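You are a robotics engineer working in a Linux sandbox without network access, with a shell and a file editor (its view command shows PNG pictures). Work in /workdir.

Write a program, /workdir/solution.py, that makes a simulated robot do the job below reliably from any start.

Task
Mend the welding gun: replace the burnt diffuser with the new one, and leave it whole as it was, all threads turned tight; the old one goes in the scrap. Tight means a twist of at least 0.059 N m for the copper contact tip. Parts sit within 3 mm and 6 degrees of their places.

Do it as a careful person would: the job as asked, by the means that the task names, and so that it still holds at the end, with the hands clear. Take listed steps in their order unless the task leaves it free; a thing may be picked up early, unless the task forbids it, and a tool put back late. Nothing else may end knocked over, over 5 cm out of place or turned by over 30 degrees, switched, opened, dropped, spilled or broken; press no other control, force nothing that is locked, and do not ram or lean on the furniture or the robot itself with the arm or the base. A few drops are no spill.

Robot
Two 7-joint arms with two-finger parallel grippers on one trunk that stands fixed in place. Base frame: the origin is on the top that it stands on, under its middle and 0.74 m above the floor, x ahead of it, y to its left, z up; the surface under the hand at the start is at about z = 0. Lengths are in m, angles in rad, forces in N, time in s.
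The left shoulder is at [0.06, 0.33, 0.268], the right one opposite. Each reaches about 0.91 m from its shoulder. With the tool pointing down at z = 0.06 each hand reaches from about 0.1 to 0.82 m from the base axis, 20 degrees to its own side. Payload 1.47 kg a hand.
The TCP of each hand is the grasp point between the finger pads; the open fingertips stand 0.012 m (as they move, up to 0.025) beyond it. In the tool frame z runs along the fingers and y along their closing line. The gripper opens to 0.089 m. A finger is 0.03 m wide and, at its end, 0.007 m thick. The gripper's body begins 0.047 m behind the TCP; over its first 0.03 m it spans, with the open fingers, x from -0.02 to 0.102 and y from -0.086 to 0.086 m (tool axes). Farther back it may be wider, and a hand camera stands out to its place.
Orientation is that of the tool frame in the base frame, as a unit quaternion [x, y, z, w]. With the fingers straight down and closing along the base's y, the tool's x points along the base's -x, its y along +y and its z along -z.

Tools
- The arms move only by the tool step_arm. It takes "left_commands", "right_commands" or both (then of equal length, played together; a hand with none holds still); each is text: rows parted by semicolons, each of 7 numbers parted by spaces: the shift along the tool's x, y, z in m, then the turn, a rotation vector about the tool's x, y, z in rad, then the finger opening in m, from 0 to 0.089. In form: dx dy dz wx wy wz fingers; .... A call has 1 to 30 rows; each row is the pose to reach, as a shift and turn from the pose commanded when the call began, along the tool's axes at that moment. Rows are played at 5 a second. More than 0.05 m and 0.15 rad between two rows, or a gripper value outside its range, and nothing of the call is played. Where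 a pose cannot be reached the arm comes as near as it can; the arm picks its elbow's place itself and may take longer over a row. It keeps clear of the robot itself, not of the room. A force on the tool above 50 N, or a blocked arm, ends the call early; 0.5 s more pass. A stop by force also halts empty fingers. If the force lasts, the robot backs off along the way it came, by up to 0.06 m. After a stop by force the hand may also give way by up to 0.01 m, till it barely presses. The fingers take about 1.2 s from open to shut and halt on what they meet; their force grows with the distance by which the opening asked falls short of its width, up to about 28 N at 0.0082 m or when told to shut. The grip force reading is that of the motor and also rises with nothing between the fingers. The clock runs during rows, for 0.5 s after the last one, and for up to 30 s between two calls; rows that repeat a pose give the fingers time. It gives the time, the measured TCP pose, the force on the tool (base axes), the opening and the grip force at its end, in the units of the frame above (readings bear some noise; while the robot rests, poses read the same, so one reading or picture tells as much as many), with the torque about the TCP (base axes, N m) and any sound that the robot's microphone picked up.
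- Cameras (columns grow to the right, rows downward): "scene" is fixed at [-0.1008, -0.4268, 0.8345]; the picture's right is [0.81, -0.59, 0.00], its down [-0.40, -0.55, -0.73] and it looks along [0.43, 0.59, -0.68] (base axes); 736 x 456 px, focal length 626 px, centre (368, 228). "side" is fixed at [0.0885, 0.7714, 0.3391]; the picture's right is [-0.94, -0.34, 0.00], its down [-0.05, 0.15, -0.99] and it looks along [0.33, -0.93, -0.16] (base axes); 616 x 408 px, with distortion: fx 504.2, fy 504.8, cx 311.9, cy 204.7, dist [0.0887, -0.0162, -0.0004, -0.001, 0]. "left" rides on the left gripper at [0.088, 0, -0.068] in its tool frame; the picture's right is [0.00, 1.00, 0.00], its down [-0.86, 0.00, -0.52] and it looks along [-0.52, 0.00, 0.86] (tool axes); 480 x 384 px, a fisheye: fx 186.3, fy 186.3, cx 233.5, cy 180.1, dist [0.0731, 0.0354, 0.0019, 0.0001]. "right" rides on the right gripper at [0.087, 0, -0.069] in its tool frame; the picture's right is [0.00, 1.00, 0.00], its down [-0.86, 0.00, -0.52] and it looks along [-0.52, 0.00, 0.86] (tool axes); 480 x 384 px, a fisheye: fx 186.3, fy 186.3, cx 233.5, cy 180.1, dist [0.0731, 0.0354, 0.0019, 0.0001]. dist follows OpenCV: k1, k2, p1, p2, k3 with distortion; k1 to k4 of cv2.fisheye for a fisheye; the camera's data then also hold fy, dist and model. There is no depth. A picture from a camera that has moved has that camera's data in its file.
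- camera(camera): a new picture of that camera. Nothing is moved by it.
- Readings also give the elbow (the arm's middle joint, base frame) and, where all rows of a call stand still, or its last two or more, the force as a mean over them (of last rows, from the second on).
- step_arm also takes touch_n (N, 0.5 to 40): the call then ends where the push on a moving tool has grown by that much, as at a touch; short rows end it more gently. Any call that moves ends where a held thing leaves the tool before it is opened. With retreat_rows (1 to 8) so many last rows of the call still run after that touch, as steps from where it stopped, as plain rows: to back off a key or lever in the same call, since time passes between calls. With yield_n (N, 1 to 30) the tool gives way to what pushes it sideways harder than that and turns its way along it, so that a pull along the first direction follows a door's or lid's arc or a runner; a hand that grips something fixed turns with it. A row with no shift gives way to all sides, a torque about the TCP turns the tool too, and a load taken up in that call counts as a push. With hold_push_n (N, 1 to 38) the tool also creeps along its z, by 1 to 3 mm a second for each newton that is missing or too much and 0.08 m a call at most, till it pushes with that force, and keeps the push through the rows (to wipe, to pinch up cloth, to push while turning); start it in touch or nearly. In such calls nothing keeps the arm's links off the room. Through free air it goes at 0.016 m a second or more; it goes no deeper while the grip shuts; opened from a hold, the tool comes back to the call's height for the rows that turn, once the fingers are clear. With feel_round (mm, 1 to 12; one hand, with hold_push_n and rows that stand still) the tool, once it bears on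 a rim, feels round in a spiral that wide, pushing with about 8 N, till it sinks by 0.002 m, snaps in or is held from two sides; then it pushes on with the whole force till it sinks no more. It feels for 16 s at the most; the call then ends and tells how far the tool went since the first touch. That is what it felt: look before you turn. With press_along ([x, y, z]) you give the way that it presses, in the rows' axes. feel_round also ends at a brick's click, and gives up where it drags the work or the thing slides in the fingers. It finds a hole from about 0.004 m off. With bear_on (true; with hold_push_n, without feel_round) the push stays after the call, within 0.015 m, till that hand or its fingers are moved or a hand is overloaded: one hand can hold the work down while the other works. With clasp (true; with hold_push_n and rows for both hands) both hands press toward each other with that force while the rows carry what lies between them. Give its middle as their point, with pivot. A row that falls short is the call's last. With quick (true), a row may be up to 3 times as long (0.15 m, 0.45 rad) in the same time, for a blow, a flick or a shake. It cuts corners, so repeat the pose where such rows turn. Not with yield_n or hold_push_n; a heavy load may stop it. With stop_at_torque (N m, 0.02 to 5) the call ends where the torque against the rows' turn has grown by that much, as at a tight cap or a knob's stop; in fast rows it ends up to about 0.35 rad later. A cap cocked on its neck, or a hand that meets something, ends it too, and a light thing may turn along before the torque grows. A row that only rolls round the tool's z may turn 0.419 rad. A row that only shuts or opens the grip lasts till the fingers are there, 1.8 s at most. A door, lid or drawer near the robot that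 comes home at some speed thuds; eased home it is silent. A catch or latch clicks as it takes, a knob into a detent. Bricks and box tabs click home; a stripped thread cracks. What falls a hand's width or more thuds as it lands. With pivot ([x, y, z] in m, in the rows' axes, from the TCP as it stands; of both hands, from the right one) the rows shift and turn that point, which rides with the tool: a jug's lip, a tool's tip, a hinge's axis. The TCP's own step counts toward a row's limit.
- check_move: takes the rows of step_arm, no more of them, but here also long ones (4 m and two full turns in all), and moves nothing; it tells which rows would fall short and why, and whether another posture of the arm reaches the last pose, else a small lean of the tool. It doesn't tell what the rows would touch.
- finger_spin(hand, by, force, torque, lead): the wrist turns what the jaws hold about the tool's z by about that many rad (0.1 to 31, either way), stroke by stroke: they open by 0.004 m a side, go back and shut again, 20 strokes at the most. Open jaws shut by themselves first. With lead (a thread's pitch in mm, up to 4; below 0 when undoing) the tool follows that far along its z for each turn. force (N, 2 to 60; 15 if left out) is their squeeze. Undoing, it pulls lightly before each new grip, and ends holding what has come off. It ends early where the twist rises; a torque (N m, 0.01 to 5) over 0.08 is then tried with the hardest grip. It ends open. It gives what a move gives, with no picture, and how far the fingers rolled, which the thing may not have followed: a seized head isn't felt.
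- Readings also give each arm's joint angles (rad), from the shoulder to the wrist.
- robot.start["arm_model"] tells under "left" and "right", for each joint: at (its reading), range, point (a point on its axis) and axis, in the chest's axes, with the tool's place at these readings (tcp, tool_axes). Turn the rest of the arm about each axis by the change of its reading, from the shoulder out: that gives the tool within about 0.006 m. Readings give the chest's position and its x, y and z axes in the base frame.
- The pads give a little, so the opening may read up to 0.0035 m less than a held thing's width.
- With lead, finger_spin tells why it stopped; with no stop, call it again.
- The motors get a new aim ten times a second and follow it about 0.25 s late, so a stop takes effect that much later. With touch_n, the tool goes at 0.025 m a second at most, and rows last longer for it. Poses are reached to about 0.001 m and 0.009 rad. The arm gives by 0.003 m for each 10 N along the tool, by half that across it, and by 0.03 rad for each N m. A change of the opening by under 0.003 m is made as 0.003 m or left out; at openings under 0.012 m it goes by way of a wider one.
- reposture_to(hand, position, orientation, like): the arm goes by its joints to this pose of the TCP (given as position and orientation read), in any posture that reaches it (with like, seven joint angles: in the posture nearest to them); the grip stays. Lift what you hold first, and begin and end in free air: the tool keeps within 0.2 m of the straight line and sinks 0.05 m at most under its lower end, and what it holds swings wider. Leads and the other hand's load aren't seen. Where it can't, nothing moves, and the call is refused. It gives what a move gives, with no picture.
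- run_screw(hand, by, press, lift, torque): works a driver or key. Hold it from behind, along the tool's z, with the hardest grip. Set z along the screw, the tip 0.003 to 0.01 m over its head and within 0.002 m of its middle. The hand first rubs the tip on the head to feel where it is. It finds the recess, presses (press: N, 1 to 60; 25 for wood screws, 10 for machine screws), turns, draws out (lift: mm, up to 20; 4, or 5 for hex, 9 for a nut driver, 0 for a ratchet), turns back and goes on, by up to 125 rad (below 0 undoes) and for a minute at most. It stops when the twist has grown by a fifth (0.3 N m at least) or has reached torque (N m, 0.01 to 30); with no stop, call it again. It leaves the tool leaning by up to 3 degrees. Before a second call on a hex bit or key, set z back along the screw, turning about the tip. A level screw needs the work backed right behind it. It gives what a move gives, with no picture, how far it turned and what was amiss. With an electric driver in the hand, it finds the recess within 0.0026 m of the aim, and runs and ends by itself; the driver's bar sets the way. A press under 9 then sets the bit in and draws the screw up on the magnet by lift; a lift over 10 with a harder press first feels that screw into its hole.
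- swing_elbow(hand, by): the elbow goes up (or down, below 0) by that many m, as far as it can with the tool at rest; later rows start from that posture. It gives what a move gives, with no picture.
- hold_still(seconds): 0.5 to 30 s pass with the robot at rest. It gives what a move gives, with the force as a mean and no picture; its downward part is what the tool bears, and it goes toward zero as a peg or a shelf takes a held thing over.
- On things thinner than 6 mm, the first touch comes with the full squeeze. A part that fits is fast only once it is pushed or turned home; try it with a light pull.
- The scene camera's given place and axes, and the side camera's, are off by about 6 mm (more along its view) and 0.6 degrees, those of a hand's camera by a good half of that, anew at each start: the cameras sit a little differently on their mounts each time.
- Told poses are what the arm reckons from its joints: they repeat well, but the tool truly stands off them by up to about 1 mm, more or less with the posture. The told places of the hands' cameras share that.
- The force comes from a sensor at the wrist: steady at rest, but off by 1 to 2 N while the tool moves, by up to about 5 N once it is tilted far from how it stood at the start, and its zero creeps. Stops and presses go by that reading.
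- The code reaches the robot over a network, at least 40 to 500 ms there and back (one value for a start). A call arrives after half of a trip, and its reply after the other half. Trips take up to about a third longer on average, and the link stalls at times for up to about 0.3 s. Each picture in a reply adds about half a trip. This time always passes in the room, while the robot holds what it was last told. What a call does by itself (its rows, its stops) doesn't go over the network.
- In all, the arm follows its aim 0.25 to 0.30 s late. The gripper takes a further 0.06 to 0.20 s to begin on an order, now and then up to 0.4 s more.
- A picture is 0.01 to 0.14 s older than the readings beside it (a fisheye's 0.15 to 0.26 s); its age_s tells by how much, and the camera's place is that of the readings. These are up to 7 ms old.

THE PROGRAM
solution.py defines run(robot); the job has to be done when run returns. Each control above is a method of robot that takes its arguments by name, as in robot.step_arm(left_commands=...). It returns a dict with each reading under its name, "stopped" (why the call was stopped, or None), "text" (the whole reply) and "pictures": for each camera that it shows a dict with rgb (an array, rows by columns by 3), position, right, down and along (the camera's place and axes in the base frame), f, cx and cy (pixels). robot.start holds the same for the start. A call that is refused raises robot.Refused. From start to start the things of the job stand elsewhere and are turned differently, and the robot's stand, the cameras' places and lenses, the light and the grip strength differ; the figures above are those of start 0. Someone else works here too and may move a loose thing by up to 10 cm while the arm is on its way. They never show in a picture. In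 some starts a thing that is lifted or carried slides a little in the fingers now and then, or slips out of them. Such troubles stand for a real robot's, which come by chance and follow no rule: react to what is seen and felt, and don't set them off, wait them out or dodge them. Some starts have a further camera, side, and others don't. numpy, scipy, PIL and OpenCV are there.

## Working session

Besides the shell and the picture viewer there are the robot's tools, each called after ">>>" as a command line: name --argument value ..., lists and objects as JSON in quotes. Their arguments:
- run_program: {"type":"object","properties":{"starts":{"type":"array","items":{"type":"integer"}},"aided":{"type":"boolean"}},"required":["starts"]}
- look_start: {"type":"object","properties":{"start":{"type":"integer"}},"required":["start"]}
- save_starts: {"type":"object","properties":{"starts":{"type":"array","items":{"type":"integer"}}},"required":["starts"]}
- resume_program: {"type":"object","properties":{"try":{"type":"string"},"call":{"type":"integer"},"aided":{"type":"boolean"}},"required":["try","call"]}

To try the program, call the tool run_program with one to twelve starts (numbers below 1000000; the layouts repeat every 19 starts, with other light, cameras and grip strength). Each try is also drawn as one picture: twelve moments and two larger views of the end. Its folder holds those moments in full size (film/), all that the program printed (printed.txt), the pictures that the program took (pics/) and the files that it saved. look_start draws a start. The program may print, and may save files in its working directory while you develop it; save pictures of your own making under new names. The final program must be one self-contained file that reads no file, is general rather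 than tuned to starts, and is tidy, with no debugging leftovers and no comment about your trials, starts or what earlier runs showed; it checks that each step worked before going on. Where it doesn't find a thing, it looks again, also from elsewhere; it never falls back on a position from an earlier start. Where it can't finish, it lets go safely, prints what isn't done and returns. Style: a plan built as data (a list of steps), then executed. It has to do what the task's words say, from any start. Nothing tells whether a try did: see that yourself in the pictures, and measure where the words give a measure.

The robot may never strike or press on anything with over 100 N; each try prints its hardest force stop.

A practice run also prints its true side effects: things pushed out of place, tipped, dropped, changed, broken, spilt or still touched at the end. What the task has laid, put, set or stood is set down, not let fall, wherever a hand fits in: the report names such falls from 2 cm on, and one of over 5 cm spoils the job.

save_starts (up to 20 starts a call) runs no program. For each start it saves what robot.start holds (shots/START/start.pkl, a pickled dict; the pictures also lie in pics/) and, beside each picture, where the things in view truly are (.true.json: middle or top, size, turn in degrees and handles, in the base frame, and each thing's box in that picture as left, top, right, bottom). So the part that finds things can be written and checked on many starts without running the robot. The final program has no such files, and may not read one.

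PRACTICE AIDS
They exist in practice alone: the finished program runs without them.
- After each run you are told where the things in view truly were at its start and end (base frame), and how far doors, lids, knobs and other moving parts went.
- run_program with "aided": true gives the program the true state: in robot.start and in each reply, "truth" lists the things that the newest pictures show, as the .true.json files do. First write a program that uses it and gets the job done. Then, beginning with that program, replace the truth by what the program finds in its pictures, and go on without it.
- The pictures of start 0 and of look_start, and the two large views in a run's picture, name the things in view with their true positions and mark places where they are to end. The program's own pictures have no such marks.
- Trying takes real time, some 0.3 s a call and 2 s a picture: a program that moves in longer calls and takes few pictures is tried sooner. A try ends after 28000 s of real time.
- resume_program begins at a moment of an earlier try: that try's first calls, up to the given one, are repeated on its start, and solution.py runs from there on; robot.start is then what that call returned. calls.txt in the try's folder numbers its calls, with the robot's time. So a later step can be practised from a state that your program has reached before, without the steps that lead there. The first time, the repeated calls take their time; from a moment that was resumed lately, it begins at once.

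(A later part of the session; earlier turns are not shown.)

```bash
cd /workdir; python3 dev/sumry.py 037 o; grep -n "SABOTAGE" -A45 runs/037_start77/log.txt | grep -v "no reach" | cut -c1-190 | head -50; grep -n "TROUBLE the left hand did not" -B9 runs/037_start78/log.txt | grep -v "no reach"| cut -c1-420 | head -14
```

```text
76(L0) 169.0 169.7 LOST c |noz [gas nozzle slip] 180.2 |noz st8 |tip s0.1/2 |old |dif !! [new diffuser slip] LOST c |dif s0.4/1 134.2 |tip f0 s0.8/2 T3.81/0.02 T3.81/0.01 T3.81/0.01 T3.82/0.01 T3.82/0.03 T3.82/0.02 T4.48/0.27 166.0 !! |noz f0 171.5 170.5
77(L1) 169.1 169.4 LOST c |noz !! [gas nozzle slip] LOST c o.64 LYING NOPOSE0 NOPOSE0 NOPOSE0 NOPOSE0 [neither hand can get at gas nozzle] LOST c o.55 c o.49 c o.59 c o.22 LYING NOPOSE0 NOPOSE0 NOPOSE0 NOPOSE0 [neither hand can get at gas nozzle] LOST c NOPOSE30 c o.61 c o.49 c o.5 LYING NOPOSE2 NOPOSE2 NOPOSE862 NOPOSE838 [neither hand can get at gas nozzle] LOST c o.54 c o.56 c o.32 c o.09 LYING NOPOSE0 NOPOSE0 L54 [left hand met something on its way down] LOST c o.36 c o.54 c NOPOSE66 NOPOSE63 c o.52 [gas nozzle is not to be seen] LOST c o.5 c o.15 c o.12 c o.42 [gas nozzle is not to be seen] LOST c o.53 c o.54 c o.56 c o.47 LYING NOPOSE0 NOPOSE0 L54 [left hand met something on its way down]
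78(L2) 169.4 169.6 LOST c |noz !! [gas nozzle slip] LOST c st8 |tip s0.7/-0 |old !! [burnt diffuser slip] LOST c o.99 o.0 |dif !! [new diffuser slip] LOST c [left hand did not get where it was sent] LOST [left hand did not get where it was sent] LOST c [left hand did not get where it was sent] LOST [left hand did not get where it was sent] LOST c o.99 LYING NOPOSE4 NOPOSE4 NOPOSE1056 NOPOSE1008 [neither hand can get at new diffuser] LOST c o.99 LYING NOPOSE4 NOPOSE4 NOPOSE1056 NOPOSE1008 [neither hand can get at new diffuser] LOST c NOPOSE66 NOPOSE63 c NOPOSE66 NOPOSE63 c o.49 c o.99 LYING NOPOSE4 NOPOSE4 NOPOSE1056 NOPOSE1008 [neither hand can get at new diffuser]
79(L3) 169.4 169.3 LOST c |noz !! [gas nozzle slip] LOST c o.61 LYING NOPOSE0 NOPOSE0 |noz LOST c o.88 LYING L55 |noz L-35 st8 |tip s0.1/-1 |old !! [burnt diffuser slip] 134.0 [burnt diffuser is not on gun] LOST c o.81 o.77 LYING |old LOST c o.0 o.99 !! [new diffuser slip] LOST c |dif s0.4/0 134.3 |tip s0.9/1 T4.11/0.28 166.1 |noz 171.3 170.2
104:SABOTAGE gas nozzle [0.2251 0.0003 0.2699] [0.29 0.08 0.27] 8 12
105-    left 333.0 [0.2901 0.0802 0.2697] 0.0 [-1.  -0.2  0.2] thud 
106-TROUBLE the gas nozzle slipped out of the fingers
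107-STEP pull the gas nozzle off and stand it aside
108-bring gas nozzle LOST None t 334.6
109-   reposture [1.061, -1.094, -0.681, 2.164, -0.627, 1.89, -1.344]
110-         TRUE gas nozzle [0.418, -0.024, 0.013] 90 9.0
111-         TRUE burnt diffuser [0.225, 0.0, 0.124] 0 -90.0
112-         TRUE tip rest [0.331, -0.152, 0.009] 0 -90.0
113-   reposture [-0.349, -0.901, 0.775, 2.297, 0.576, 1.576, 0.199]
114-   reposture [1.031, -1.07, -0.677, 2.168, -0.609, 1.869, -1.361]
115-   agreed scrap tray [([0.113, 0.097], 90), ([0.116, 0.096], 90), ([0.12, 0.106], 94)]
116-   agreed tip rest [([0.33, -0.152], 90), ([0.33, -0.154], 90), ([0.328, -0.15], 90), ([0.33, -0.15], 90)]
117-   agreed leaflet [([0.428, 0.029], -84), ([0.43, -0.021], -85), ([0.432, -0.119], -80), ([0.427, -0.123], -78)]
118-   candidate [ 0.412 -0.006  0.012] 3.0068553954362867
119-   reposture [-0.318, -0.946, 0.625, 2.4, 0.496, 1.583, 0.091]
120-   pose left 51 (array([ 0.412, -0.006,  0.11 ]), np.float64(0.5235987755982988), 0.0, 0.089, np.float64(-5.413252968695916)) 0.024442155234091493
121-   pose left 35 (array([0.368 , 0.0702, 0.11  ]), np.float64(2.0943951023931953), 0.0, 0.089, np.float64(-4.841460183660255)) 0.026816256919292212
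122-      bore 0.0074 [ 0.412 -0.006  0.072] 0.28
123-      bore 0.0074 [ 0.412 -0.006  0.072] 0.59
124-      outline gas nozzle True [ 0.418  -0.0237  0.013 ] [ 0.1562 -0.9877  0.    ] 0.64
125-bring gas nozzle LYING [0.4124 0.0119 0.013 ] t 402.0
126-   pose left 0 None None
127-   pose right 0 None None
128-   pose left 0 None None
129-   pose right 0 None None
130-TROUBLE neither hand can get at the gas nozzle
131-STEP pull the gas nozzle off and stand it aside
132-bring gas nozzle LOST None t 402.0
133-   reposture [0.812, -0.937, -0.628, 2.192, -0.501, 1.758, -1.518]
134-   reposture [-0.138, -0.445, 0.649, 2.166, 0.272, 1.349, 0.4]
135-   reposture [0.625, -0.845, -0.56, 2.203, -0.408, 1.688, -1.635]
136-   agreed scrap tray [([0.124, 0.099], 92), ([0.123, 0.101], 90), ([0.12, 0.104], 92)]
137-   agreed tip rest [([0.33, -0.152], 90), ([0.33, -0.154], 90), ([0.329, -0.15], 88), ([0.332, -0.15], 90)]
138-   agreed leaflet [([0.433, -0.018], -84), ([0.431, -0.024], -84), ([0.43, -0.029], -84), ([0.429, -0.022], -85)]
139-   candidate [ 0.416 -0.036  0.012] 2.448717378079891
140-   reposture [-0.265, -0.579, 0.606, 2.257, 0.323, 1.388, 0.194]
141-   pose left 56 (array([ 0.416, -0.036,  0.11 ]), np.float64(2.6179938779914944), 0.0, 0.089, np.float64(-5.773820061220085)) 0.028204357338681554
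142-   pose left 26 (array([ 0.416, -0.036,  0.11 ]), np.float64(1.0471975511965976), 0.0, 0.089, np.float64(-5.7214601836602546)) 0.021486234505124154
143-      bore 0.0074 [ 0.416 -0.036  0.072] 0.28
144-      bore 0.0074 [ 0.416 -0.036  0.072] 0.23
145-      outline gas nozzle True [ 0.4178 -0.0203  0.013 ] [-0.2346  0.9721  0.    ] 0.55
146-   candidate [0.068 0.16  0.012] 2.1399504056200382
147-   reposture [0.77, -0.92, -0.613, 2.197, -0.482, 1.737, -1.546]
220-left_force: [0.0, 0.3, -0.9]
221-left_moment: [-0.02, 0.01, 0.0]
222-left_grip_width: 0.0884
223-left_grasp_force: 0.0
224-left_joint angles: [1.892, -1.922, -0.845, 3.135, -0.848, 1.929, 2.934]
225-left_elbow: [0.188, 0.59, 0.2]
226-left hand out of reach, approached as far as the arm can: row 1 (row 1: the arm would meet the robot's body; short by 0.021 m and 0.0 rad)
227-right_position: [0.3302, -0.4202, 0.3596]
228-right_orientati [1.892, -1.922, -0.845, 3.135, -0.848, 1.929, 2.934]
229:TROUBLE the left hand did not get where it was sent
--
235-left_force: [-0.1, 0.4, -1.5]
236-left_moment: [-0.05, 0.0, 0.0]
237-left_grip_width: 0.0884
```

```bash
cd /workdir; wc -l src/*.py; cat src/0_head.py src/1_view.py
```

```text
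  187 src/0_head.py
  247 src/1_view.py
  125 src/2_bench.py
  221 src/3_hand.py
  504 src/4_job.py
   49 src/5_plan.py
 1333 total
"""Replace the burnt diffuser of a welding gun that is clamped to the bench with its nozzle upright.

All places come from the hand cameras, which are first calibrated on the nozzle's mouth, and from touch.
Each step of PLAN brings one part into one state; what it does depends on where that part is at the moment,
so a step that is upset by a slip or by a moved thing is simply taken up again.
"""
from contextlib import suppress
from dataclasses import dataclass, replace
from enum import Enum, auto
from itertools import combinations, product
from typing import Callable, NamedTuple

import cv2
import numpy as np
from scipy import ndimage
from scipy.optimize import least_squares
from scipy.spatial import cKDTree
from scipy.spatial.transform import Rotation

UP = np.array([0.0, 0.0, 1.0])

# The hand
WIDE = 0.089
FINGERTIP = 0.025           # how far nearly shut fingers stand beyond the TCP
FINGER_WIDTH = 0.03
CAMERA = np.array([0.088, 0.0, -0.068])     # its place in the tool frame
GIVE = 0.00015              # sideways give of the arm, m per N
SAFE_Z = 0.27               # height at which the hand and its load pass over the gun
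ROOM, LEAST_ROOM = 0.004, 0.002     # gap between the hand and other things
LEANS = np.radians([55, -35])   # furthest leans at which the hand keeps off the bench, a quarter turn apart
YAWS = np.radians(np.arange(0, 360, 15))
HEX_YAWS = YAWS[::4]        # yaws at which the fingers meet the same hexagon on its flats

# The things on the bench
BENCH_MIDDLE = (0.27, 0.0)
TRIGGER_Z = 0.07
PLATE = ((0.205, 0.09, 0.006), 0.125)     # boxes round the gun: size, and distance from the nozzle
HANDLE = (((0.07, 0.02, 0.084), 0.035), ((0.08, 0.042, 0.08), 0.1), ((0.11, 0.046, 0.064), 0.195))
TRAY_SIZE = np.array([0.13, 0.10, 0.025])
TRAY_FLOOR = 0.004
REST_SIZE = np.array([0.09, 0.044, 0.018])
HOLE_SPACING, HOLE_RADIUS = 0.048, 0.004
LEAFLET_SIZE = np.array([0.62, 0.193, 0.265])     # with a margin at its ends

# Seeing
CELL = 0.002                # grain of the overhead maps
CLEAR_BORE = 0.45           # least distinctness of a bore
CLEAR_OUTLINE = 0.8         # distinctness of an outline that leaves no doubt
FAINT_OUTLINE = 0.55        # and of one that is worth a try
VANTAGES = (("right", (0.26, -0.17, 0.30), 0.0), ("right", (0.28, -0.10, 0.30), np.pi),
            ("left", (0.26, 0.10, 0.30), 0.0), ("left", (0.28, 0.16, 0.30), np.pi))
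DETOURS = (0.0, 0.08, -0.07)    # forward shifts of the vantage points for looking again
CALIBRATION_VIEWS = ((-2.1, 0.30), (-2.1, 0.18), (-0.7, 0.23), (0.7, 0.18), (0.7, 0.30), (2.1, 0.23))

NOZZLE_SEAT = 0.012         # length of the nozzle's push fit
TIGHT = 0.15                # twist given to the contact tip, N m; the task asks for 0.059


class Trouble(Exception):
    """A step did not go as meant; it may be tried again."""


class State(Enum):
    HOME = auto()           # on the gun, felt to be home
    ON_GUN = auto()         # on the gun, perhaps loose
    HELD = auto()
    STANDING = auto()
    LYING = auto()
    SCRAPPED = auto()
    LOST = auto()


class Place(NamedTuple):
    state: State
    foot: np.ndarray = None
    axis: np.ndarray = UP


class Spot(NamedTuple):
    middle: np.ndarray
    heading: float


class Mount(NamedTuple):
    """How a hand camera stands off its told pose."""
    offset: np.ndarray = np.zeros(3)    # in the camera's axes
    turn: np.ndarray = np.zeros(3)
    shift: np.ndarray = np.zeros(3)     # in the base frame


@dataclass(frozen=True)
class Part:
    """A round part of the gun. Heights are counted from its foot, with the part upright."""
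    name: str
    profile: tuple          # (height, radius) along its outline
    tone: tuple             # weights of red, green and blue by which it stands out from the bench
    bore: float             # radius of the opening in its top, if that shows
    width: float            # what the fingers read when they hold it
    pinch: float            # height of the fingertips when it is taken standing
    low_pinch: float        # the same when it is taken lying
    seat: float             # height of its foot when it is home on the gun
    stud: float = 0.0       # length that sinks into the tip rest
    droop: float = 0.0      # angle by which its top end dips when it lies

    @property
    def length(self):
        return self.profile[-1][0]

    @property
    def top(self):
        return self.seat + self.length

    @property
    def grip(self):
        return self.pinch + FINGERTIP

    @property
    def slack(self):
        """How far it can slide down in the fingers."""
        return self.length - self.pinch

    @property
    def opening(self):
        return self.width + 0.016

    def middle(self, place):
        return place.foot + self.length / 2 * place.axis

    def lying(self, middle, heading):
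        axis = np.cos(self.droop) * direction(heading) - np.sin(self.droop) * UP
        return Place(State.LYING, middle - self.length / 2 * axis, axis)


NOZZLE = Part("gas nozzle", profile=((0, 0.013), (0.044, 0.013), (0.072, 0.0098)),
              tone=(-2, 0, 2), bore=0.0074, width=0.026, pinch=0.027, low_pinch=0.025, seat=0.098)
TIP = Part("contact tip", profile=((0, 0.003), (0.008, 0.003), (0.008, 0.0075), (0.018, 0.0075), (0.018, 0.005),
                                   (0.034, 0.005), (0.04, 0.003)),
           tone=(2.5, -2.5, 0), bore=0.0, width=0.014, pinch=0.01, low_pinch=0.013, seat=0.126, stud=0.008, droop=0.12)
NEW = Part("new diffuser", profile=((0, 0.0095), (0.02, 0.0095)),
           tone=(-0.5, 0, 1.3), bore=0.0063, width=0.019, pinch=0.004, low_pinch=-0.004, seat=0.114)
BURNT = replace(NEW, name="burnt diffuser", tone=(-1.5, 0, 0), bore=0.0)


class Load(NamedTuple):
    """How a part sits in the hand."""
    part: Part
    foot: np.ndarray        # the point that it is put down on, in the tool frame
    lean: float = 0.0       # lean of the tool at which it is put down
    heading: float = None   # if it then lies: its heading, counted from the tool's yaw
    doubts: int = 0         # troubles since it was taken


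class Pose(NamedTuple):
    position: np.ndarray
    yaw: float
    lean: float = 0.0
    opening: float = WIDE
    cost: float = 0.0
    load: Load = None       # what the hand will hold if it shuts there


def wrap(angle):
    return (angle + np.pi) % (2 * np.pi) - np.pi


def direction(heading):
    return np.array([np.cos(heading), np.sin(heading), 0.0])


def heading_of(vector):
    return np.arctan2(vector[1], vector[0])


def at_height(point, z):
    return np.array([point[0], point[1], z])


def apart(a, b):
    """Level distance."""
    return np.linalg.norm(np.asarray(a)[..., :2] - np.asarray(b)[..., :2], axis=-1)


def tool_axes(yaw, lean=0.0):
    """Tool frame pointing down, turned by yaw about the vertical and leant so that the camera's side rises."""
    return Rotation.from_euler("ZY", [yaw, np.pi + lean]).as_matrix()


# ---------------------------------------------------------------------------------------------- seeing

class View:
    """A hand camera's picture with the camera's pose, corrected by its mounting error.

    Colours are logarithmic and relative to the tint of the bench; the first picture of a camera sets that tint.
    """

    def __init__(self, picture, mount, tint=None):
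        self.picture = picture
        colour = np.log(picture["rgb"].astype(np.float32) + 12)
        rows, columns = colour.shape[:2]
        bench = colour[rows // 12:rows // 2, columns // 5:-columns // 5]
        self.tint = np.median(bench, (0, 1)) if tint is None else tint
        self.colour = colour - self.tint
        self.remount(mount)

    def remount(self, mount):
        told = np.column_stack([self.picture[key] for key in ("right", "down", "along")])
        self.origin = self.picture["position"] + told @ mount.offset + mount.shift
        self.axes = told @ Rotation.from_rotvec(mount.turn).as_matrix()
        return self

    def pixels(self, points):
        lens = self.picture
        x, y, z = np.moveaxis((points - self.origin) @ self.axes, -1, 0)
        radius = np.hypot(x, y) + 1e-12
        angle = np.arctan2(radius, z)
        scale = angle * np.polyval([*lens["dist"][::-1], 1], angle ** 2) / radius
        return np.stack([lens["cx"] + lens["f"] * scale * x, lens["cy"] + lens["fy"] * scale * y], -1)

    def sample(self, points):
        """Colours at a two-dimensional array of points; what is out of sight is black."""
        return cv2.remap(self.colour, self.pixels(points).astype(np.float32), None, cv2.INTER_CUBIC,
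                         borderValue=(-2, -2, -2))

    def overhead(self, z):
        """The whole bench from above at height z: its points, and their red, green and blue."""
        points = level_grid(at_height(BENCH_MIDDLE, z), 0.44, CELL)
        return points, *np.moveaxis(self.sample(points), -1, 0)

    def shows(self, points, obstacles):
        """Which of a grid of points are not hidden behind any of the obstacles."""
        hidden = np.zeros(self.colour.shape[:2], np.uint8)
        columns, rows = np.clip(self.pixels(obstacles), 0, np.array(hidden.shape[::-1]) - 1).astype(int).T
        hidden[rows, columns] = 1
        hidden = cv2.dilate(hidden, np.ones((7, 7)))
        return cv2.remap(hidden, self.pixels(points).astype(np.float32), None, cv2.INTER_NEAREST, borderValue=1) == 0


def level_grid(centre, reach, cell):
    steps = np.arange(-round(reach / cell), round(reach / cell) + 1) * cell
    return centre + np.stack(np.meshgrid(steps, steps, [0], indexing="ij"), -1)[:, :, 0]


def largest_patch(points, mask):
    labels, count = ndimage.label(mask)
    return points[labels == np.bincount(labels[mask]).argmax()] if count else points[mask]


def peaks(points, score, least, most, spacing=9):
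    """Local maxima of a score, best first."""
    top = (score == ndimage.maximum_filter(score, spacing)) & (score > least)
    return list(points[top][np.argsort(-score[top])][:most])


def rim_contrast(grey, inner, outer):
    """For each cell, how much brighter it is at the outer radius than at the inner: on average, and nearly all round."""
    sectors = []
    for angles in np.linspace(0, 2 * np.pi, 48, endpoint=False).reshape(8, 6):
        middle = int(outer) + 2
        kernel = np.zeros((2 * middle + 1,) * 2, np.float32)
        for radius, weight in ((inner, -1 / 6), (outer, 1 / 6)):
            for x, y in zip(middle + radius * np.cos(angles), middle + radius * np.sin(angles)):
                i, j = int(x), int(y)
                kernel[i:i + 2, j:j + 2] += weight * np.outer([i + 1 - x, x - i], [j + 1 - y, y - j])
        sectors.append(cv2.filter2D(grey, -1, kernel))
    return np.mean(sectors, 0), np.sort(sectors, 0)[1]


def find_bore(view, near, radius, reach):
    """Centre of the clearest dark, level bore of this radius within reach of a point, or None."""
    for cell, span, edge, weight in ((0.0007, reach, 0.0016, 1), (0.00015, 0.0018, 0.001, 0)):
        points = level_grid(near, span + radius + 0.003, cell)
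        mean, all_round = rim_contrast(view.sample(points).mean(2), (radius - edge) / cell, (radius + edge) / cell)
        score = np.where(apart(points, near) <= span, 0.3 * mean + weight * all_round, -9)
        if weight: log('      bore', radius, near, round(float(score.max()), 2))  #DEV
        if weight and score.max() < CLEAR_BORE:
            return None
        near = points[np.unravel_index(score.argmax(), score.shape)]
    return near


def fit_mount(views, mouths):
    """The camera's mounting error and the nozzle's mouth that best explain several views, and the misfit in pixels."""
    seen = [view.pixels(mouth) for view, mouth in zip(views, mouths)]
    pixel_noise = 0.6

    def mount(unknown):
        return Mount(0.0035 * unknown[:3], 0.006 * unknown[3:6])

    def misfits(unknown):
        mouth = at_height(unknown[6:], NOZZLE.top)
        return np.concatenate([unknown[:6]] + [(view.remount(mount(unknown)).pixels(mouth) - pixel) / pixel_noise
                                               for view, pixel in zip(views, seen)])

    fit = least_squares(misfits, [0] * 6 + list(np.mean(mouths, 0)[:2]), loss="soft_l1", f_scale=1.5,
                        x_scale=[1] * 6 + [0.001] * 2)
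    return mount(fit.x), at_height(fit.x[6:], 0), np.abs(fit.fun[6:]).mean() * pixel_noise


def find_gun(view):
    """The nozzle's axis and the heading of the handle, which is known by its red trigger on blue."""
    points, red, green, blue = view.overhead(TRIGGER_Z)
    handle = ndimage.binary_dilation(ndimage.binary_opening(blue - red > 1.1), iterations=8)
    trigger = largest_patch(points, (red - green > 0.5) & handle)
    if len(trigger) * CELL ** 2 < 1.5e-4:
        return None
    trigger = trigger.mean(0)
    mouth = find_bore(view, at_height(trigger, NOZZLE.top), NOZZLE.bore, 0.14)
    if mouth is None or apart(mouth, trigger) < 0.09:
        return None
    return Spot(at_height(mouth, 0), heading_of(trigger - mouth))


def find_tray(view):
    """The yellow scrap tray."""
    points, red, green, blue = view.overhead(TRAY_SIZE[2])
    yellow = largest_patch(points, (green - blue > 0.4) & (green - red > -0.1))
    if len(yellow) < 100:
        return None
    middle, size, angle = cv2.minAreaRect(yellow[:, :2].astype(np.float32))
    if np.abs(np.sort(size)[::-1] - TRAY_SIZE[:2]).max() > 0.025:
        return None
    return Spot(at_height(middle, 0), np.radians(angle + 90 * (size[0] < size[1])))


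def find_rest(view):
    """The wooden tip rest, which is known by its two dark holes."""
    points, red, green, blue = view.overhead(REST_SIZE[2])
    dark = rim_contrast(red, 0.001 / CELL, 0.009 / CELL)[1]
    warmth = ndimage.median_filter(red - blue, 9)
    holes = peaks(points, np.where((warmth > -0.1) & (warmth < 0.6), dark, 0), 0.25, 12)
    for a, b in combinations(holes, 2):
        if abs(apart(a, b) - HOLE_SPACING) < 0.005:
            return Spot(at_height((a + b) / 2, 0), heading_of(a - b))
    return None


def find_leaflet(view, gun):
    """The edge on which the white leaflet stands behind the gun, heading to the right."""
    points, red, green, blue = view.overhead(0)
    white = largest_patch(points, (blue > 0.55) & (blue - red > 0.2) & (points[..., 0] > gun.middle[0] + 0.08))
    if len(white) * CELL ** 2 < 0.008:
        return None
    corners = cv2.approxPolyDP(cv2.convexHull(white[:, :2].astype(np.float32)), 0.006, True)[:, 0]
    left, right = max(zip(corners, np.roll(corners, -1, 0)), key=lambda edge: edge[0][1] - edge[1][1])
    return Spot(at_height((left + right) / 2, 0), heading_of(right - left))


def agreed(finds, name):
    """Of the spots found in several views, the one that most of the others bear out."""
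    finds = [find for find in finds if find is not None]
    log('   agreed', name, [(f.middle[:2].round(3).tolist(), round(float(np.degrees(f.heading)))) for f in finds])  #DEV
    if not finds:
        raise Trouble(f"the {name} is not to be seen")
    return min(finds, key=lambda find: sum(min(apart(find.middle, other.middle), 0.03) for other in finds))


def white_spots(view):
    """Overhead map of how much each place looks like a small white thing."""
    blue = view.overhead(0.016)[3]
    spot = cv2.GaussianBlur(cv2.dilate(blue, np.ones((3, 3))), None, 0.004 / CELL)
    ring = cv2.circle(np.zeros((25, 25), np.uint8), (12, 12), 12, 1)
    return np.maximum(spot - np.maximum(ndimage.percentile_filter(blue, 90, footprint=ring), 0), 0)


def changed_spots(view, earlier, part):
    """Overhead map of how much each place has changed since an earlier view, above all toward a part's colour."""
    points = view.overhead(0.012)[0]
    change = view.sample(points) - earlier.sample(points)
    change = cv2.GaussianBlur(change, None, 0.002 / CELL) - cv2.GaussianBlur(change, None, 0.025 / CELL)
    return np.tanh(cv2.GaussianBlur(np.maximum(toward(part, change), 0), None, part.width / 4 / CELL))


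def toward(part, change):
    """How well a change of colour would be explained by the part."""
    return change @ np.float32(part.tone) + 0.25 * np.linalg.norm(change, axis=-1)


def outline(part, axis, sight, grow, buried):
    """Pieces of a part's outline about its middle, as seen along sight, with the part grown by a margin."""
    side = np.cross(sight, axis)
    side /= np.linalg.norm(side)
    back = np.cross(axis, side)
    eight = (np.arange(8) + 0.5) / 8
    profile = [(height, radius) for height, radius in part.profile if height >= buried]
    pieces = []
    for (h0, r0), (h1, r1) in zip(profile, profile[1:]):
        count = int(np.ceil((h1 - h0) / 0.016))
        for share in (np.arange(count)[:, None] + eight) / max(count, 1):
            pieces += [(h0 + (h1 - h0) * share, r0 + (r1 - r0) * share + grow, 0 * share + angle) for angle in (0, np.pi)]
    for (height, radius), outward in ((max(p for p in profile if p[0] == profile[0][0]), -1), (profile[-1], 1)):
        facing = -outward * axis @ sight
        pieces.append((height + outward * grow + 0 * eight, radius + grow * abs(facing) + 0 * eight,
                       np.sign(facing) * np.pi * (0.1 + 0.8 * eight)))
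    height, radius, angle = np.moveaxis(np.array(pieces), 1, 0)[..., None]
    return (height - part.length / 2) * axis + radius * (np.cos(angle) * side + np.sin(angle) * back)


def outline_contrast(view, part, middles, axis, inset):
    """For each supposed middle, how clearly the part's colour sets in all along the outline, from -1 to 1."""
    sight = middles.mean(0) - view.origin
    margin = 0.0004 + 0.004 * np.linalg.norm(sight)
    colours = []
    for grow in (-max(margin, inset), margin):
        pieces = outline(part, axis, sight / np.linalg.norm(sight), grow, part.stud * (axis is UP))
        colours.append(view.sample(middles[:, None] + pieces.reshape(-1, 3)).reshape(len(middles), -1, 8, 3).mean(2))
    return np.tanh(toward(part, colours[0] - colours[1]) / 0.4).mean(1)


def fit_outline(views, part, ground, lying):
    """The score and place of the best fit of a part that stands or lies on one of a grid of points."""
    def best(middles, headings, inset):
        middles = middles.reshape(-1, 3)
        axes = [part.lying(UP, heading).axis for heading in headings] if lying else [UP]
        scores = np.mean([[outline_contrast(view, part, middles, axis, inset) for axis in axes] for view in views], 0)
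        turn, place = np.unravel_index(scores.argmax(), scores.shape)
        return scores.max(), middles[place], axes[turn]

    _, middle, axis = best(ground + (part.width if lying else part.length) / 2 * UP, YAWS, part.width / 8)
    for span, cell, turn in ((0.0035, 0.0007, 0.08), (0.0008, 0.0002, 0.025)):
        headings = [heading_of(axis) + end + turn * k for end in (0, np.pi) for k in range(-2, 3)]
        _, middle, axis = best(level_grid(middle, span, cell), headings, 0)
    score = best(middle, [heading_of(axis)], part.width / 8)[0]
    log('      outline', part.name, lying, middle, axis, round(float(score), 2))  #DEV
    return score, Place(State.LYING if lying else State.STANDING, middle - axis * part.length / 2, axis)


def find_standing(view, part, near, reach):
    """The foot of a part that stands within reach of a point, or None."""
    if part.bore:
        top = find_bore(view, near + part.length * UP, part.bore, reach)
        return None if top is None else top - part.length * UP
    score, place = fit_outline([view], part, level_grid(near, reach, 0.0015), lying=False)
    return place.foot if score > CLEAR_OUTLINE else None
```

```bash
cd /workdir; cat src/2_bench.py src/3_hand.py
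```

```text
# ---------------------------------------------------------------------------------------------- the bench

def block(spot, size, along=0.0):
    """Points that fill a box standing on the bench, shifted along the spot's heading."""
    length, width, height = (np.linspace(0, edge, int(edge / 0.006) + 2) for edge in size)
    points = np.stack(np.meshgrid(length - size[0] / 2 + along, width - size[1] / 2, height), -1).reshape(-1, 3)
    return Rotation.from_euler("z", spot.heading).apply(points) + spot.middle


def over(points, spot, size, along=0.0):
    """Which of the points lie over such a box."""
    local = (points - spot.middle) @ Rotation.from_euler("z", spot.heading).as_matrix()
    return (np.abs(local[..., :2] - [along, 0]) < np.divide(size[:2], 2)).all(-1)


def rod(foot, axis, radius, length):
    """Points on a cylinder."""
    across = direction(heading_of(axis) + np.pi / 2)
    ring = Rotation.from_rotvec(np.outer(YAWS[::2], axis)).apply(radius * across)
    return (foot + ring + np.linspace(0, length, int(length / 0.006) + 2)[:, None, None] * axis).reshape(-1, 3)


def room_for_hand(obstacles, pose):
    """The gap between the hand at a pose and the nearest obstacle."""
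    boxes = np.array([
        (0, 0.018, 0.03, pose.opening + 0.017, 0.014),      # fingertips: x and z of the middle, then the size
        (0, -0.009, 0.03, pose.opening + 0.026, 0.04),      # fingers
        (0, -0.045, 0.02, pose.opening + 0.1, 0.05),        # their links
        (0.004, -0.062, 0.056, 0.104, 0.036),               # lower body
        (0, -0.14, 0.074, 0.1, 0.12),                       # upper body
        (-0.045, -0.102, 0.024, 0.036, 0.038),              # block on its back
        (0.075, -0.098, 0.075, 0.026, 0.062),               # camera
        (0, -0.27, 0.1, 0.1, 0.14)])                        # wrist
    points = (obstacles - pose.position) @ tool_axes(pose.yaw, pose.lean)
    gaps = np.maximum(np.abs(points[:, None] - np.insert(boxes[:, :2], 1, 0, axis=1)) - boxes[:, 2:] / 2, 0)
    return np.sqrt((gaps ** 2).sum(2).min())


def fingertips(yaw, lean, share):
    """From the TCP to a point on the fingertips' edge: -1 is their lower corner and 1 the upper."""
    return tool_axes(yaw, lean) @ [share * np.sign(lean) * FINGER_WIDTH / 2, 0, FINGERTIP]


def standing_grasps(part, place):
    """Poses that take a standing part; the hand leans only if there is no room otherwise."""
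    for lean, yaw in product((0.0, 0.3, -0.3, 0.6), HEX_YAWS if part is TIP else YAWS):
        position = at_height(place.foot - fingertips(yaw, lean, -abs(lean)),
                             place.foot[2] + part.pinch - fingertips(yaw, lean, -1)[2])
        load = Load(part, (place.foot - position) @ tool_axes(yaw, lean), lean)
        yield Pose(position, yaw, lean, part.opening, 2 * (lean != 0) + abs(lean), load)


def righting_grasps(part, place):
    """Poses that take a lying part at such a lean that the opposite lean makes it upright."""
    middle = part.middle(place)
    for lean, axis in product(LEANS, (place.axis, -place.axis) if part is NEW else (place.axis,)):
        foot, yaw = middle - part.length / 2 * axis, heading_of(axis) + np.pi * (lean < 0)
        position = at_height(foot + part.low_pinch * axis - fingertips(yaw, lean, 1),
                             middle[2] - part.width / 2 + 0.002 - fingertips(yaw, lean, -1)[2])
        load = Load(part, (foot - position) @ tool_axes(yaw, lean), lean - np.sign(lean) * (np.pi / 2 + part.droop))
        yield Pose(position, yaw, lean, part.opening, 0.0, load)


def any_grasps(part, place):
    """Poses that take a part anyhow, only to move it; best across its middle and from straight above."""
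    middle = part.middle(place)
    under = middle - (part.length if place.state is State.STANDING else part.width) / 2 * UP
    for turn, lean, end, rise, gap in product(YAWS, (0.0, 0.55, -0.55, 0.95), (0, -1, 1), (0, 0.25), (0.014, 0.006)):
        yaw, slant = heading_of(place.axis) + turn, abs(np.sin(turn))
        opening = part.length * slant + part.width * abs(np.cos(turn)) + gap
        shift = end * max(0.4 * part.length * (slant < 0.1), 0.011 * (lean == 0))
        position = middle + shift * direction(yaw) + (0.002 + (rise - 0.5) * part.width) * UP - fingertips(yaw, lean, -1)
        cost = abs(np.sin(2 * turn)) + 0.5 * slant + abs(lean) + 0.4 * abs(end) + 2 * rise - 50 * gap
        if opening <= WIDE:
            yield Pose(position, yaw, lean, opening, cost, Load(part, (under - position) @ tool_axes(yaw, lean), lean, -turn))


class Bench:
    """What is known of the things on the bench."""

    def __init__(self):
        self.gun = self.tray = self.rest = self.leaflet = None
        self.places = {part: Place(State.HOME) for part in (NOZZLE, TIP, BURNT)} | {NEW: Place(State.LOST)}

    def note(self, views):
        """Find the tray, the tip rest and the leaflet in views of the whole bench."""
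        self.tray = agreed(map(find_tray, views), "scrap tray")
        self.rest = agreed(map(find_rest, views), "tip rest")
        with suppress(Trouble):
            self.leaflet = agreed((find_leaflet(view, self.gun) for view in views), "leaflet")

    def in_tray(self, points, margin=0.0):
        return over(points, self.tray, TRAY_SIZE - 2 * margin)

    def ground(self, points, sunk=0.0):
        """The points moved onto what lies under them; on the tip rest they are sunk by so much."""
        heights = [TRAY_FLOOR * self.in_tray(points), (REST_SIZE[2] - sunk) * over(points, self.rest, REST_SIZE),
                   PLATE[0][2] * over(points, self.gun, *PLATE)]
        return points * [1, 1, 0] + np.max(heights, 0)[..., None] * UP

    def obstacles(self, without=None):
        """Points on everything that the hand has to keep off."""
        gun = self.gun
        top = max([NEW.top] + [part.top for part, place in self.places.items() if place.state is State.HOME])
        tray = block(self.tray, TRAY_SIZE)
        clouds = [rod(gun.middle, UP, NOZZLE.width / 2, top), block(self.rest, REST_SIZE - 0.003 * UP),
                  tray[~self.in_tray(tray, 0.005)], *(block(gun, *box) for box in (PLATE, *HANDLE))]
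        if self.leaflet is not None:
            edge = self.leaflet.middle + np.outer(np.linspace(-0.5, 0.5, 90) * LEAFLET_SIZE[0],
                                                  direction(self.leaflet.heading))
            slope = LEAFLET_SIZE[1] * direction(self.leaflet.heading + np.pi / 2) + LEAFLET_SIZE[2] * UP
            clouds += [edge + share * slope for share in np.linspace(0, 1, 45)]
        clouds += [rod(place.foot, place.axis, part.width / 2, part.length) for part, place in self.places.items()
                   if place.foot is not None and part is not without]
        return np.vstack(clouds)

    def free_spots(self, hand):
        """Places where a part can be stood, the roomiest near the gun first."""
        spots = level_grid(at_height(BENCH_MIDDLE, 0), 0.3, 0.02).reshape(-1, 3)
        spots = spots[(np.abs(spots[:, 0] - BENCH_MIDDLE[0]) < 0.13) & ~self.in_tray(spots)
                      & (np.abs(apart(spots, hand.base) - 0.4) < 0.18)]
        room = cKDTree(self.obstacles()[:, :2]).query(spots[:, :2])[0]
        return spots[np.argsort(0.05 * apart(spots, self.gun.middle) - np.minimum(room, 0.09))]


# ---------------------------------------------------------------------------------------------- the hands

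def rows_text(rows):
    return ";".join(" ".join(f"{value:.5f}" for value in row) for row in rows)


class Hand:
    """One arm with its camera, moved in base coordinates."""

    def __init__(self, robot, side):
        self.robot, self.side = robot, side
        self.mirror = 1 if side == "left" else -1
        self.base = np.array([0.06, 0.33 * self.mirror])
        self.load = None
        self.mount, self.tint = Mount(), None
        self.gun = None                 # the gun's axis as this arm reckons it
        self.feeler = FINGERTIP         # how far over a surface this arm reckons itself when shut fingers touch it
        self.read(robot.start)
        self.aim, self.aim_axes, self.opening = self.position, self.axes, min(self.width, WIDE)
        self.yaw, self.lean = self.unwound(heading_of(self.axes[:, 1]) - np.pi / 2, self.position), 0.0

    def read(self, reply):
        side = self.side
        self.stopped, self.heard = reply.get("stopped"), reply.get("heard") or ""
        self.position = np.array(reply[side + "_position"])
        self.axes = Rotation.from_quat(reply[side + "_orientation"]).as_matrix()
        self.force = np.array(reply[side + "_force"])
        self.twist = reply[side + "_moment"][2]
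        self.width = reply[side + "_grip_width"]
        self.joints = reply[side + "_joint angles"]
        self.reply = reply  #DEV
        if reply.get('heard') or self.stopped: log('   ', side, reply['t'], self.position, self.width, self.force, reply.get('heard'), (self.stopped or '')[:70])  #DEV

    def look(self):
        self.play([(self.aim, self.aim_axes)])
        reply = self.robot.camera(camera=self.side)
        record(self, reply)  #DEV
        view = View(reply["pictures"][self.side], self.mount, self.tint)
        self.tint = view.tint
        return view

    def dropped(self):
        return self.load is not None and (self.width < 0.004 or "left the" in (self.stopped or ""))

    def bearing(self, point):
        return heading_of(point[:2] - self.base)

    def unwound(self, yaw, point):
        """The same yaw, counted so that the wrist gets there without passing its stop."""
        return self.bearing(point) + (yaw - self.bearing(point)) % (2 * np.pi)

    def carrying(self, foot, yaws):
        """Poses at which the load's foot is at a point."""
        lean = self.load.lean
        return [Pose(foot - tool_axes(yaw, lean) @ self.load.foot, yaw, lean, self.loose()) for yaw in yaws]

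    def loose(self):
        """An opening that frees what is held."""
        return min(self.width + 0.017, WIDE)

    def cost(self, pose, obstacles, least_room):
        """How cramped and awkward a pose is; infinite if it will not do."""
        wrist = abs(wrap(pose.yaw - self.bearing(pose.position) - np.pi))
        room = room_for_hand(obstacles, pose) if wrist < 2.85 else 0
        if room < least_room:
            return np.inf
        return pose.cost - 100 * min(room, 0.02) + max(wrist - 1.6, 0) + 0.05 * abs(wrap(pose.yaw - self.yaw))

    def reaches(self, pose):
        """Whether the hand can go over to a pose and down to it."""
        turn = Rotation.from_matrix(self.aim_axes.T @ tool_axes(pose.yaw, pose.lean)).as_rotvec()
        roll = self.yaw - self.unwound(pose.yaw, pose.position)
        if abs(roll) > 2 and turn[2] * roll < 0:
            turn *= 1 - 2 * np.pi / np.linalg.norm(turn)
        stops = [at_height(pose.position, max(pose.position[2], SAFE_Z)), pose.position]
        rows = [[*(self.aim_axes.T @ (stop - self.aim)), *turn, self.opening] for stop in stops]
        try:
            reply = self.robot.check_move(**{self.side + "_commands": rows_text(rows)})
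        except self.robot.Refused:
            return False
        if "every row is in reach" not in reply["text"]: log('      no reach', self.side, pose, reply['text'][:200])  #DEV
        return "every row is in reach" in reply["text"]

    def send(self, rows, position, axes, loaded, **options):
        """Play rows and keep track of the commanded pose, which the robot does not report."""
        self.read(self.robot.step_arm(**{self.side + "_commands": rows_text(rows)}, **options))
        sabotage(self)  #DEV
        short = not loaded and np.linalg.norm(self.position - position) > 0.006
        lost_track = self.stopped or short or "feel_round" in options
        gain = 1.0 if lost_track else 0.0 if loaded else 0.35
        self.aim = position + gain * (self.position - position)
        self.aim_axes = axes @ Rotation.from_rotvec(
            gain * Rotation.from_matrix(axes.T @ self.axes).as_rotvec()).as_matrix()
        if lost_track:
            self.yaw += wrap(heading_of(self.axes[:, 1]) - np.pi / 2 - self.yaw)
            self.lean = np.arcsin(self.axes[2, 0])
        if self.dropped():
            raise Trouble(f"the {self.load.part.name} slipped out of the fingers")
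        if not options and (short or self.stopped and not loaded):
            log(self.reply['text'][:500], self.joints)  #DEV
            raise Trouble(f"the {self.side} hand did not get where it was sent")

    def play(self, poses, loaded=False, **options):
        rows = [[*(self.aim_axes.T @ (position - self.aim)),
                 *Rotation.from_matrix(self.aim_axes.T @ axes).as_rotvec(), self.opening]
                for position, axes in poses]
        self.send(rows, *poses[-1], loaded, **options)

    def move(self, position, yaw=None, lean=None, step=0.035, settle=0, **options):
        """Go in a straight line."""
        start = np.array([*self.aim, self.yaw, self.lean])
        end = np.array([*position, self.yaw if yaw is None else self.unwound(yaw, position),
                        self.lean if lean is None else lean])
        way = end - start
        count = int(max(np.linalg.norm(way[:3]) / step, np.linalg.norm(way[3:]) / 0.13)) + 1
        points = [start + way * min(k + 1, count) / count for k in range(count + settle)]
        batch = 20 if np.linalg.norm(way[3:]) > 2.6 else 30
        for first in range(0, len(points), batch):
            stretch = points[first:first + batch]
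            self.yaw, self.lean = stretch[-1][3:]
            self.play([(point[:3], tool_axes(*point[3:])) for point in stretch], **options)
            if self.stopped:
                break

    def to_height(self, z, **options):
        self.move(at_height(self.aim, z), **options)

    def rise_clear(self):
        """Go up to the travelling height, and bring back an elbow that has swung to the side."""
        if self.position[2] < SAFE_Z - 0.003:
            self.to_height(SAFE_Z)
        if abs(self.joints[2]) > 0.5 and abs(self.lean) < 0.05:
            log('   reposture', self.joints)  #DEV
            self.to_height(max(self.aim[2], SAFE_Z + 0.03))
            bearing = self.bearing(self.aim)
            upright = [-self.mirror * bearing, self.joints[1], 0, self.joints[3], 0, self.joints[5],
                       self.mirror * (self.yaw - bearing - np.pi)]
            with suppress(self.robot.Refused):
                self.read(self.robot.reposture_to(
                    hand=self.side, position=self.aim.tolist(), like=upright,
                    orientation=Rotation.from_matrix(self.aim_axes).as_quat().tolist()))

    def travel(self, position, yaw, lean=0.0):
        """Go up, across and down."""
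        self.rise_clear()
        self.move(at_height(position, max(position[2], SAFE_Z)), yaw, lean)
        if position[2] < SAFE_Z:
            self.move(position)

    def fingers(self, opening):
        self.opening = opening
        self.play([(self.aim, self.aim_axes)] * 2, loaded=True)

    def shut_on(self, part, anyhow=False):
        """Shut the fingers and tell whether they hold something of the part's size."""
        self.fingers(0)
        log('   width', part.name, self.width)  #DEV
        if anyhow:
            return 0.005 < self.width < np.hypot(part.length, part.width)
        return -0.0045 < self.width - part.width < 0.003

    def let_go(self):
        self.load = None
        self.fingers(self.loose())

    def touch_down(self, lowest, force=2.5, step=0.002):
        """Go down till something is felt; tell whether it was."""
        self.to_height(lowest, step=step, touch_n=force)
        return bool(self.stopped)

    def descend(self, z):
        """Go down through what should be free air; a touch at the very end does not matter."""
        if self.touch_down(z, force=6, step=0.005) and self.position[2] > z + 0.003:
            raise Trouble(f"the {self.side} hand met something on its way down")

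    def feel_in(self):
        """Search round for the way in, with the load bearing on a rim."""
        self.play([(self.aim, self.aim_axes)] * 3, hold_push_n=5, feel_round=3,
                  press_along=(self.aim_axes.T @ -UP).tolist())

    def sink(self, goal, aside, entered, depth):
        """Lower the load into or over its seat, whose rim it should reach with the TCP at the goal.

        The load may have slid in the fingers, so the rim's height is first felt a little aside.
        """
        self.move(goal + aside + self.load.part.slack * UP)
        if not self.touch_down(goal[2] - 0.01):
            raise Trouble(f"the {self.load.part.name} did not meet its seat")
        rim = self.position[2]
        for shift in (0, 0.0025, -0.0025, 0.005, -0.005):
            self.to_height(rim + 0.003, step=0.01)
            self.move(at_height(goal + shift * direction(self.yaw), rim + 0.003))
            self.touch_down(rim - depth)
            if self.position[2] > rim - entered:
                log('   feel', shift)  #DEV
                self.feel_in()
            if self.position[2] <= rim - entered:
                log('   sunk', self.position - at_height(goal, rim), rim - goal[2])  #DEV
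                return
        raise Trouble(f"the {self.load.part.name} does not go in")

    def strain(self, rise, rest_force, turn=0.0):
        """Pull or push a little further, giving way sideways; returns the upward force on the tool."""
        sideways = (self.force - rest_force) * [1, 1, 0]
        self.move(self.aim + GIVE * sideways + rise * UP, self.yaw + turn, settle=1, loaded=True)
        log('      strain', self.position, self.force - rest_force, self.twist)  #DEV
        return self.force[2] - rest_force[2]

    def roll(self, angle, step=0.41, **options):
        """Turn about the fingers' axis, clockwise from above for a positive angle."""
        count = int(abs(angle) / step) + 1
        rows = [[0, 0, 0, 0, 0, angle * (k + 1) / count, self.opening] for k in range(count)]
        self.yaw -= angle
        self.send(rows, self.aim, self.aim_axes @ Rotation.from_euler("z", angle).as_matrix(), True, **options)

    def park(self):
        place = np.array([0.33, 0.42 * self.mirror, 0.36])
        if np.linalg.norm(self.position - place) > 0.02:
            self.travel(place, self.bearing(place) + self.mirror)
```

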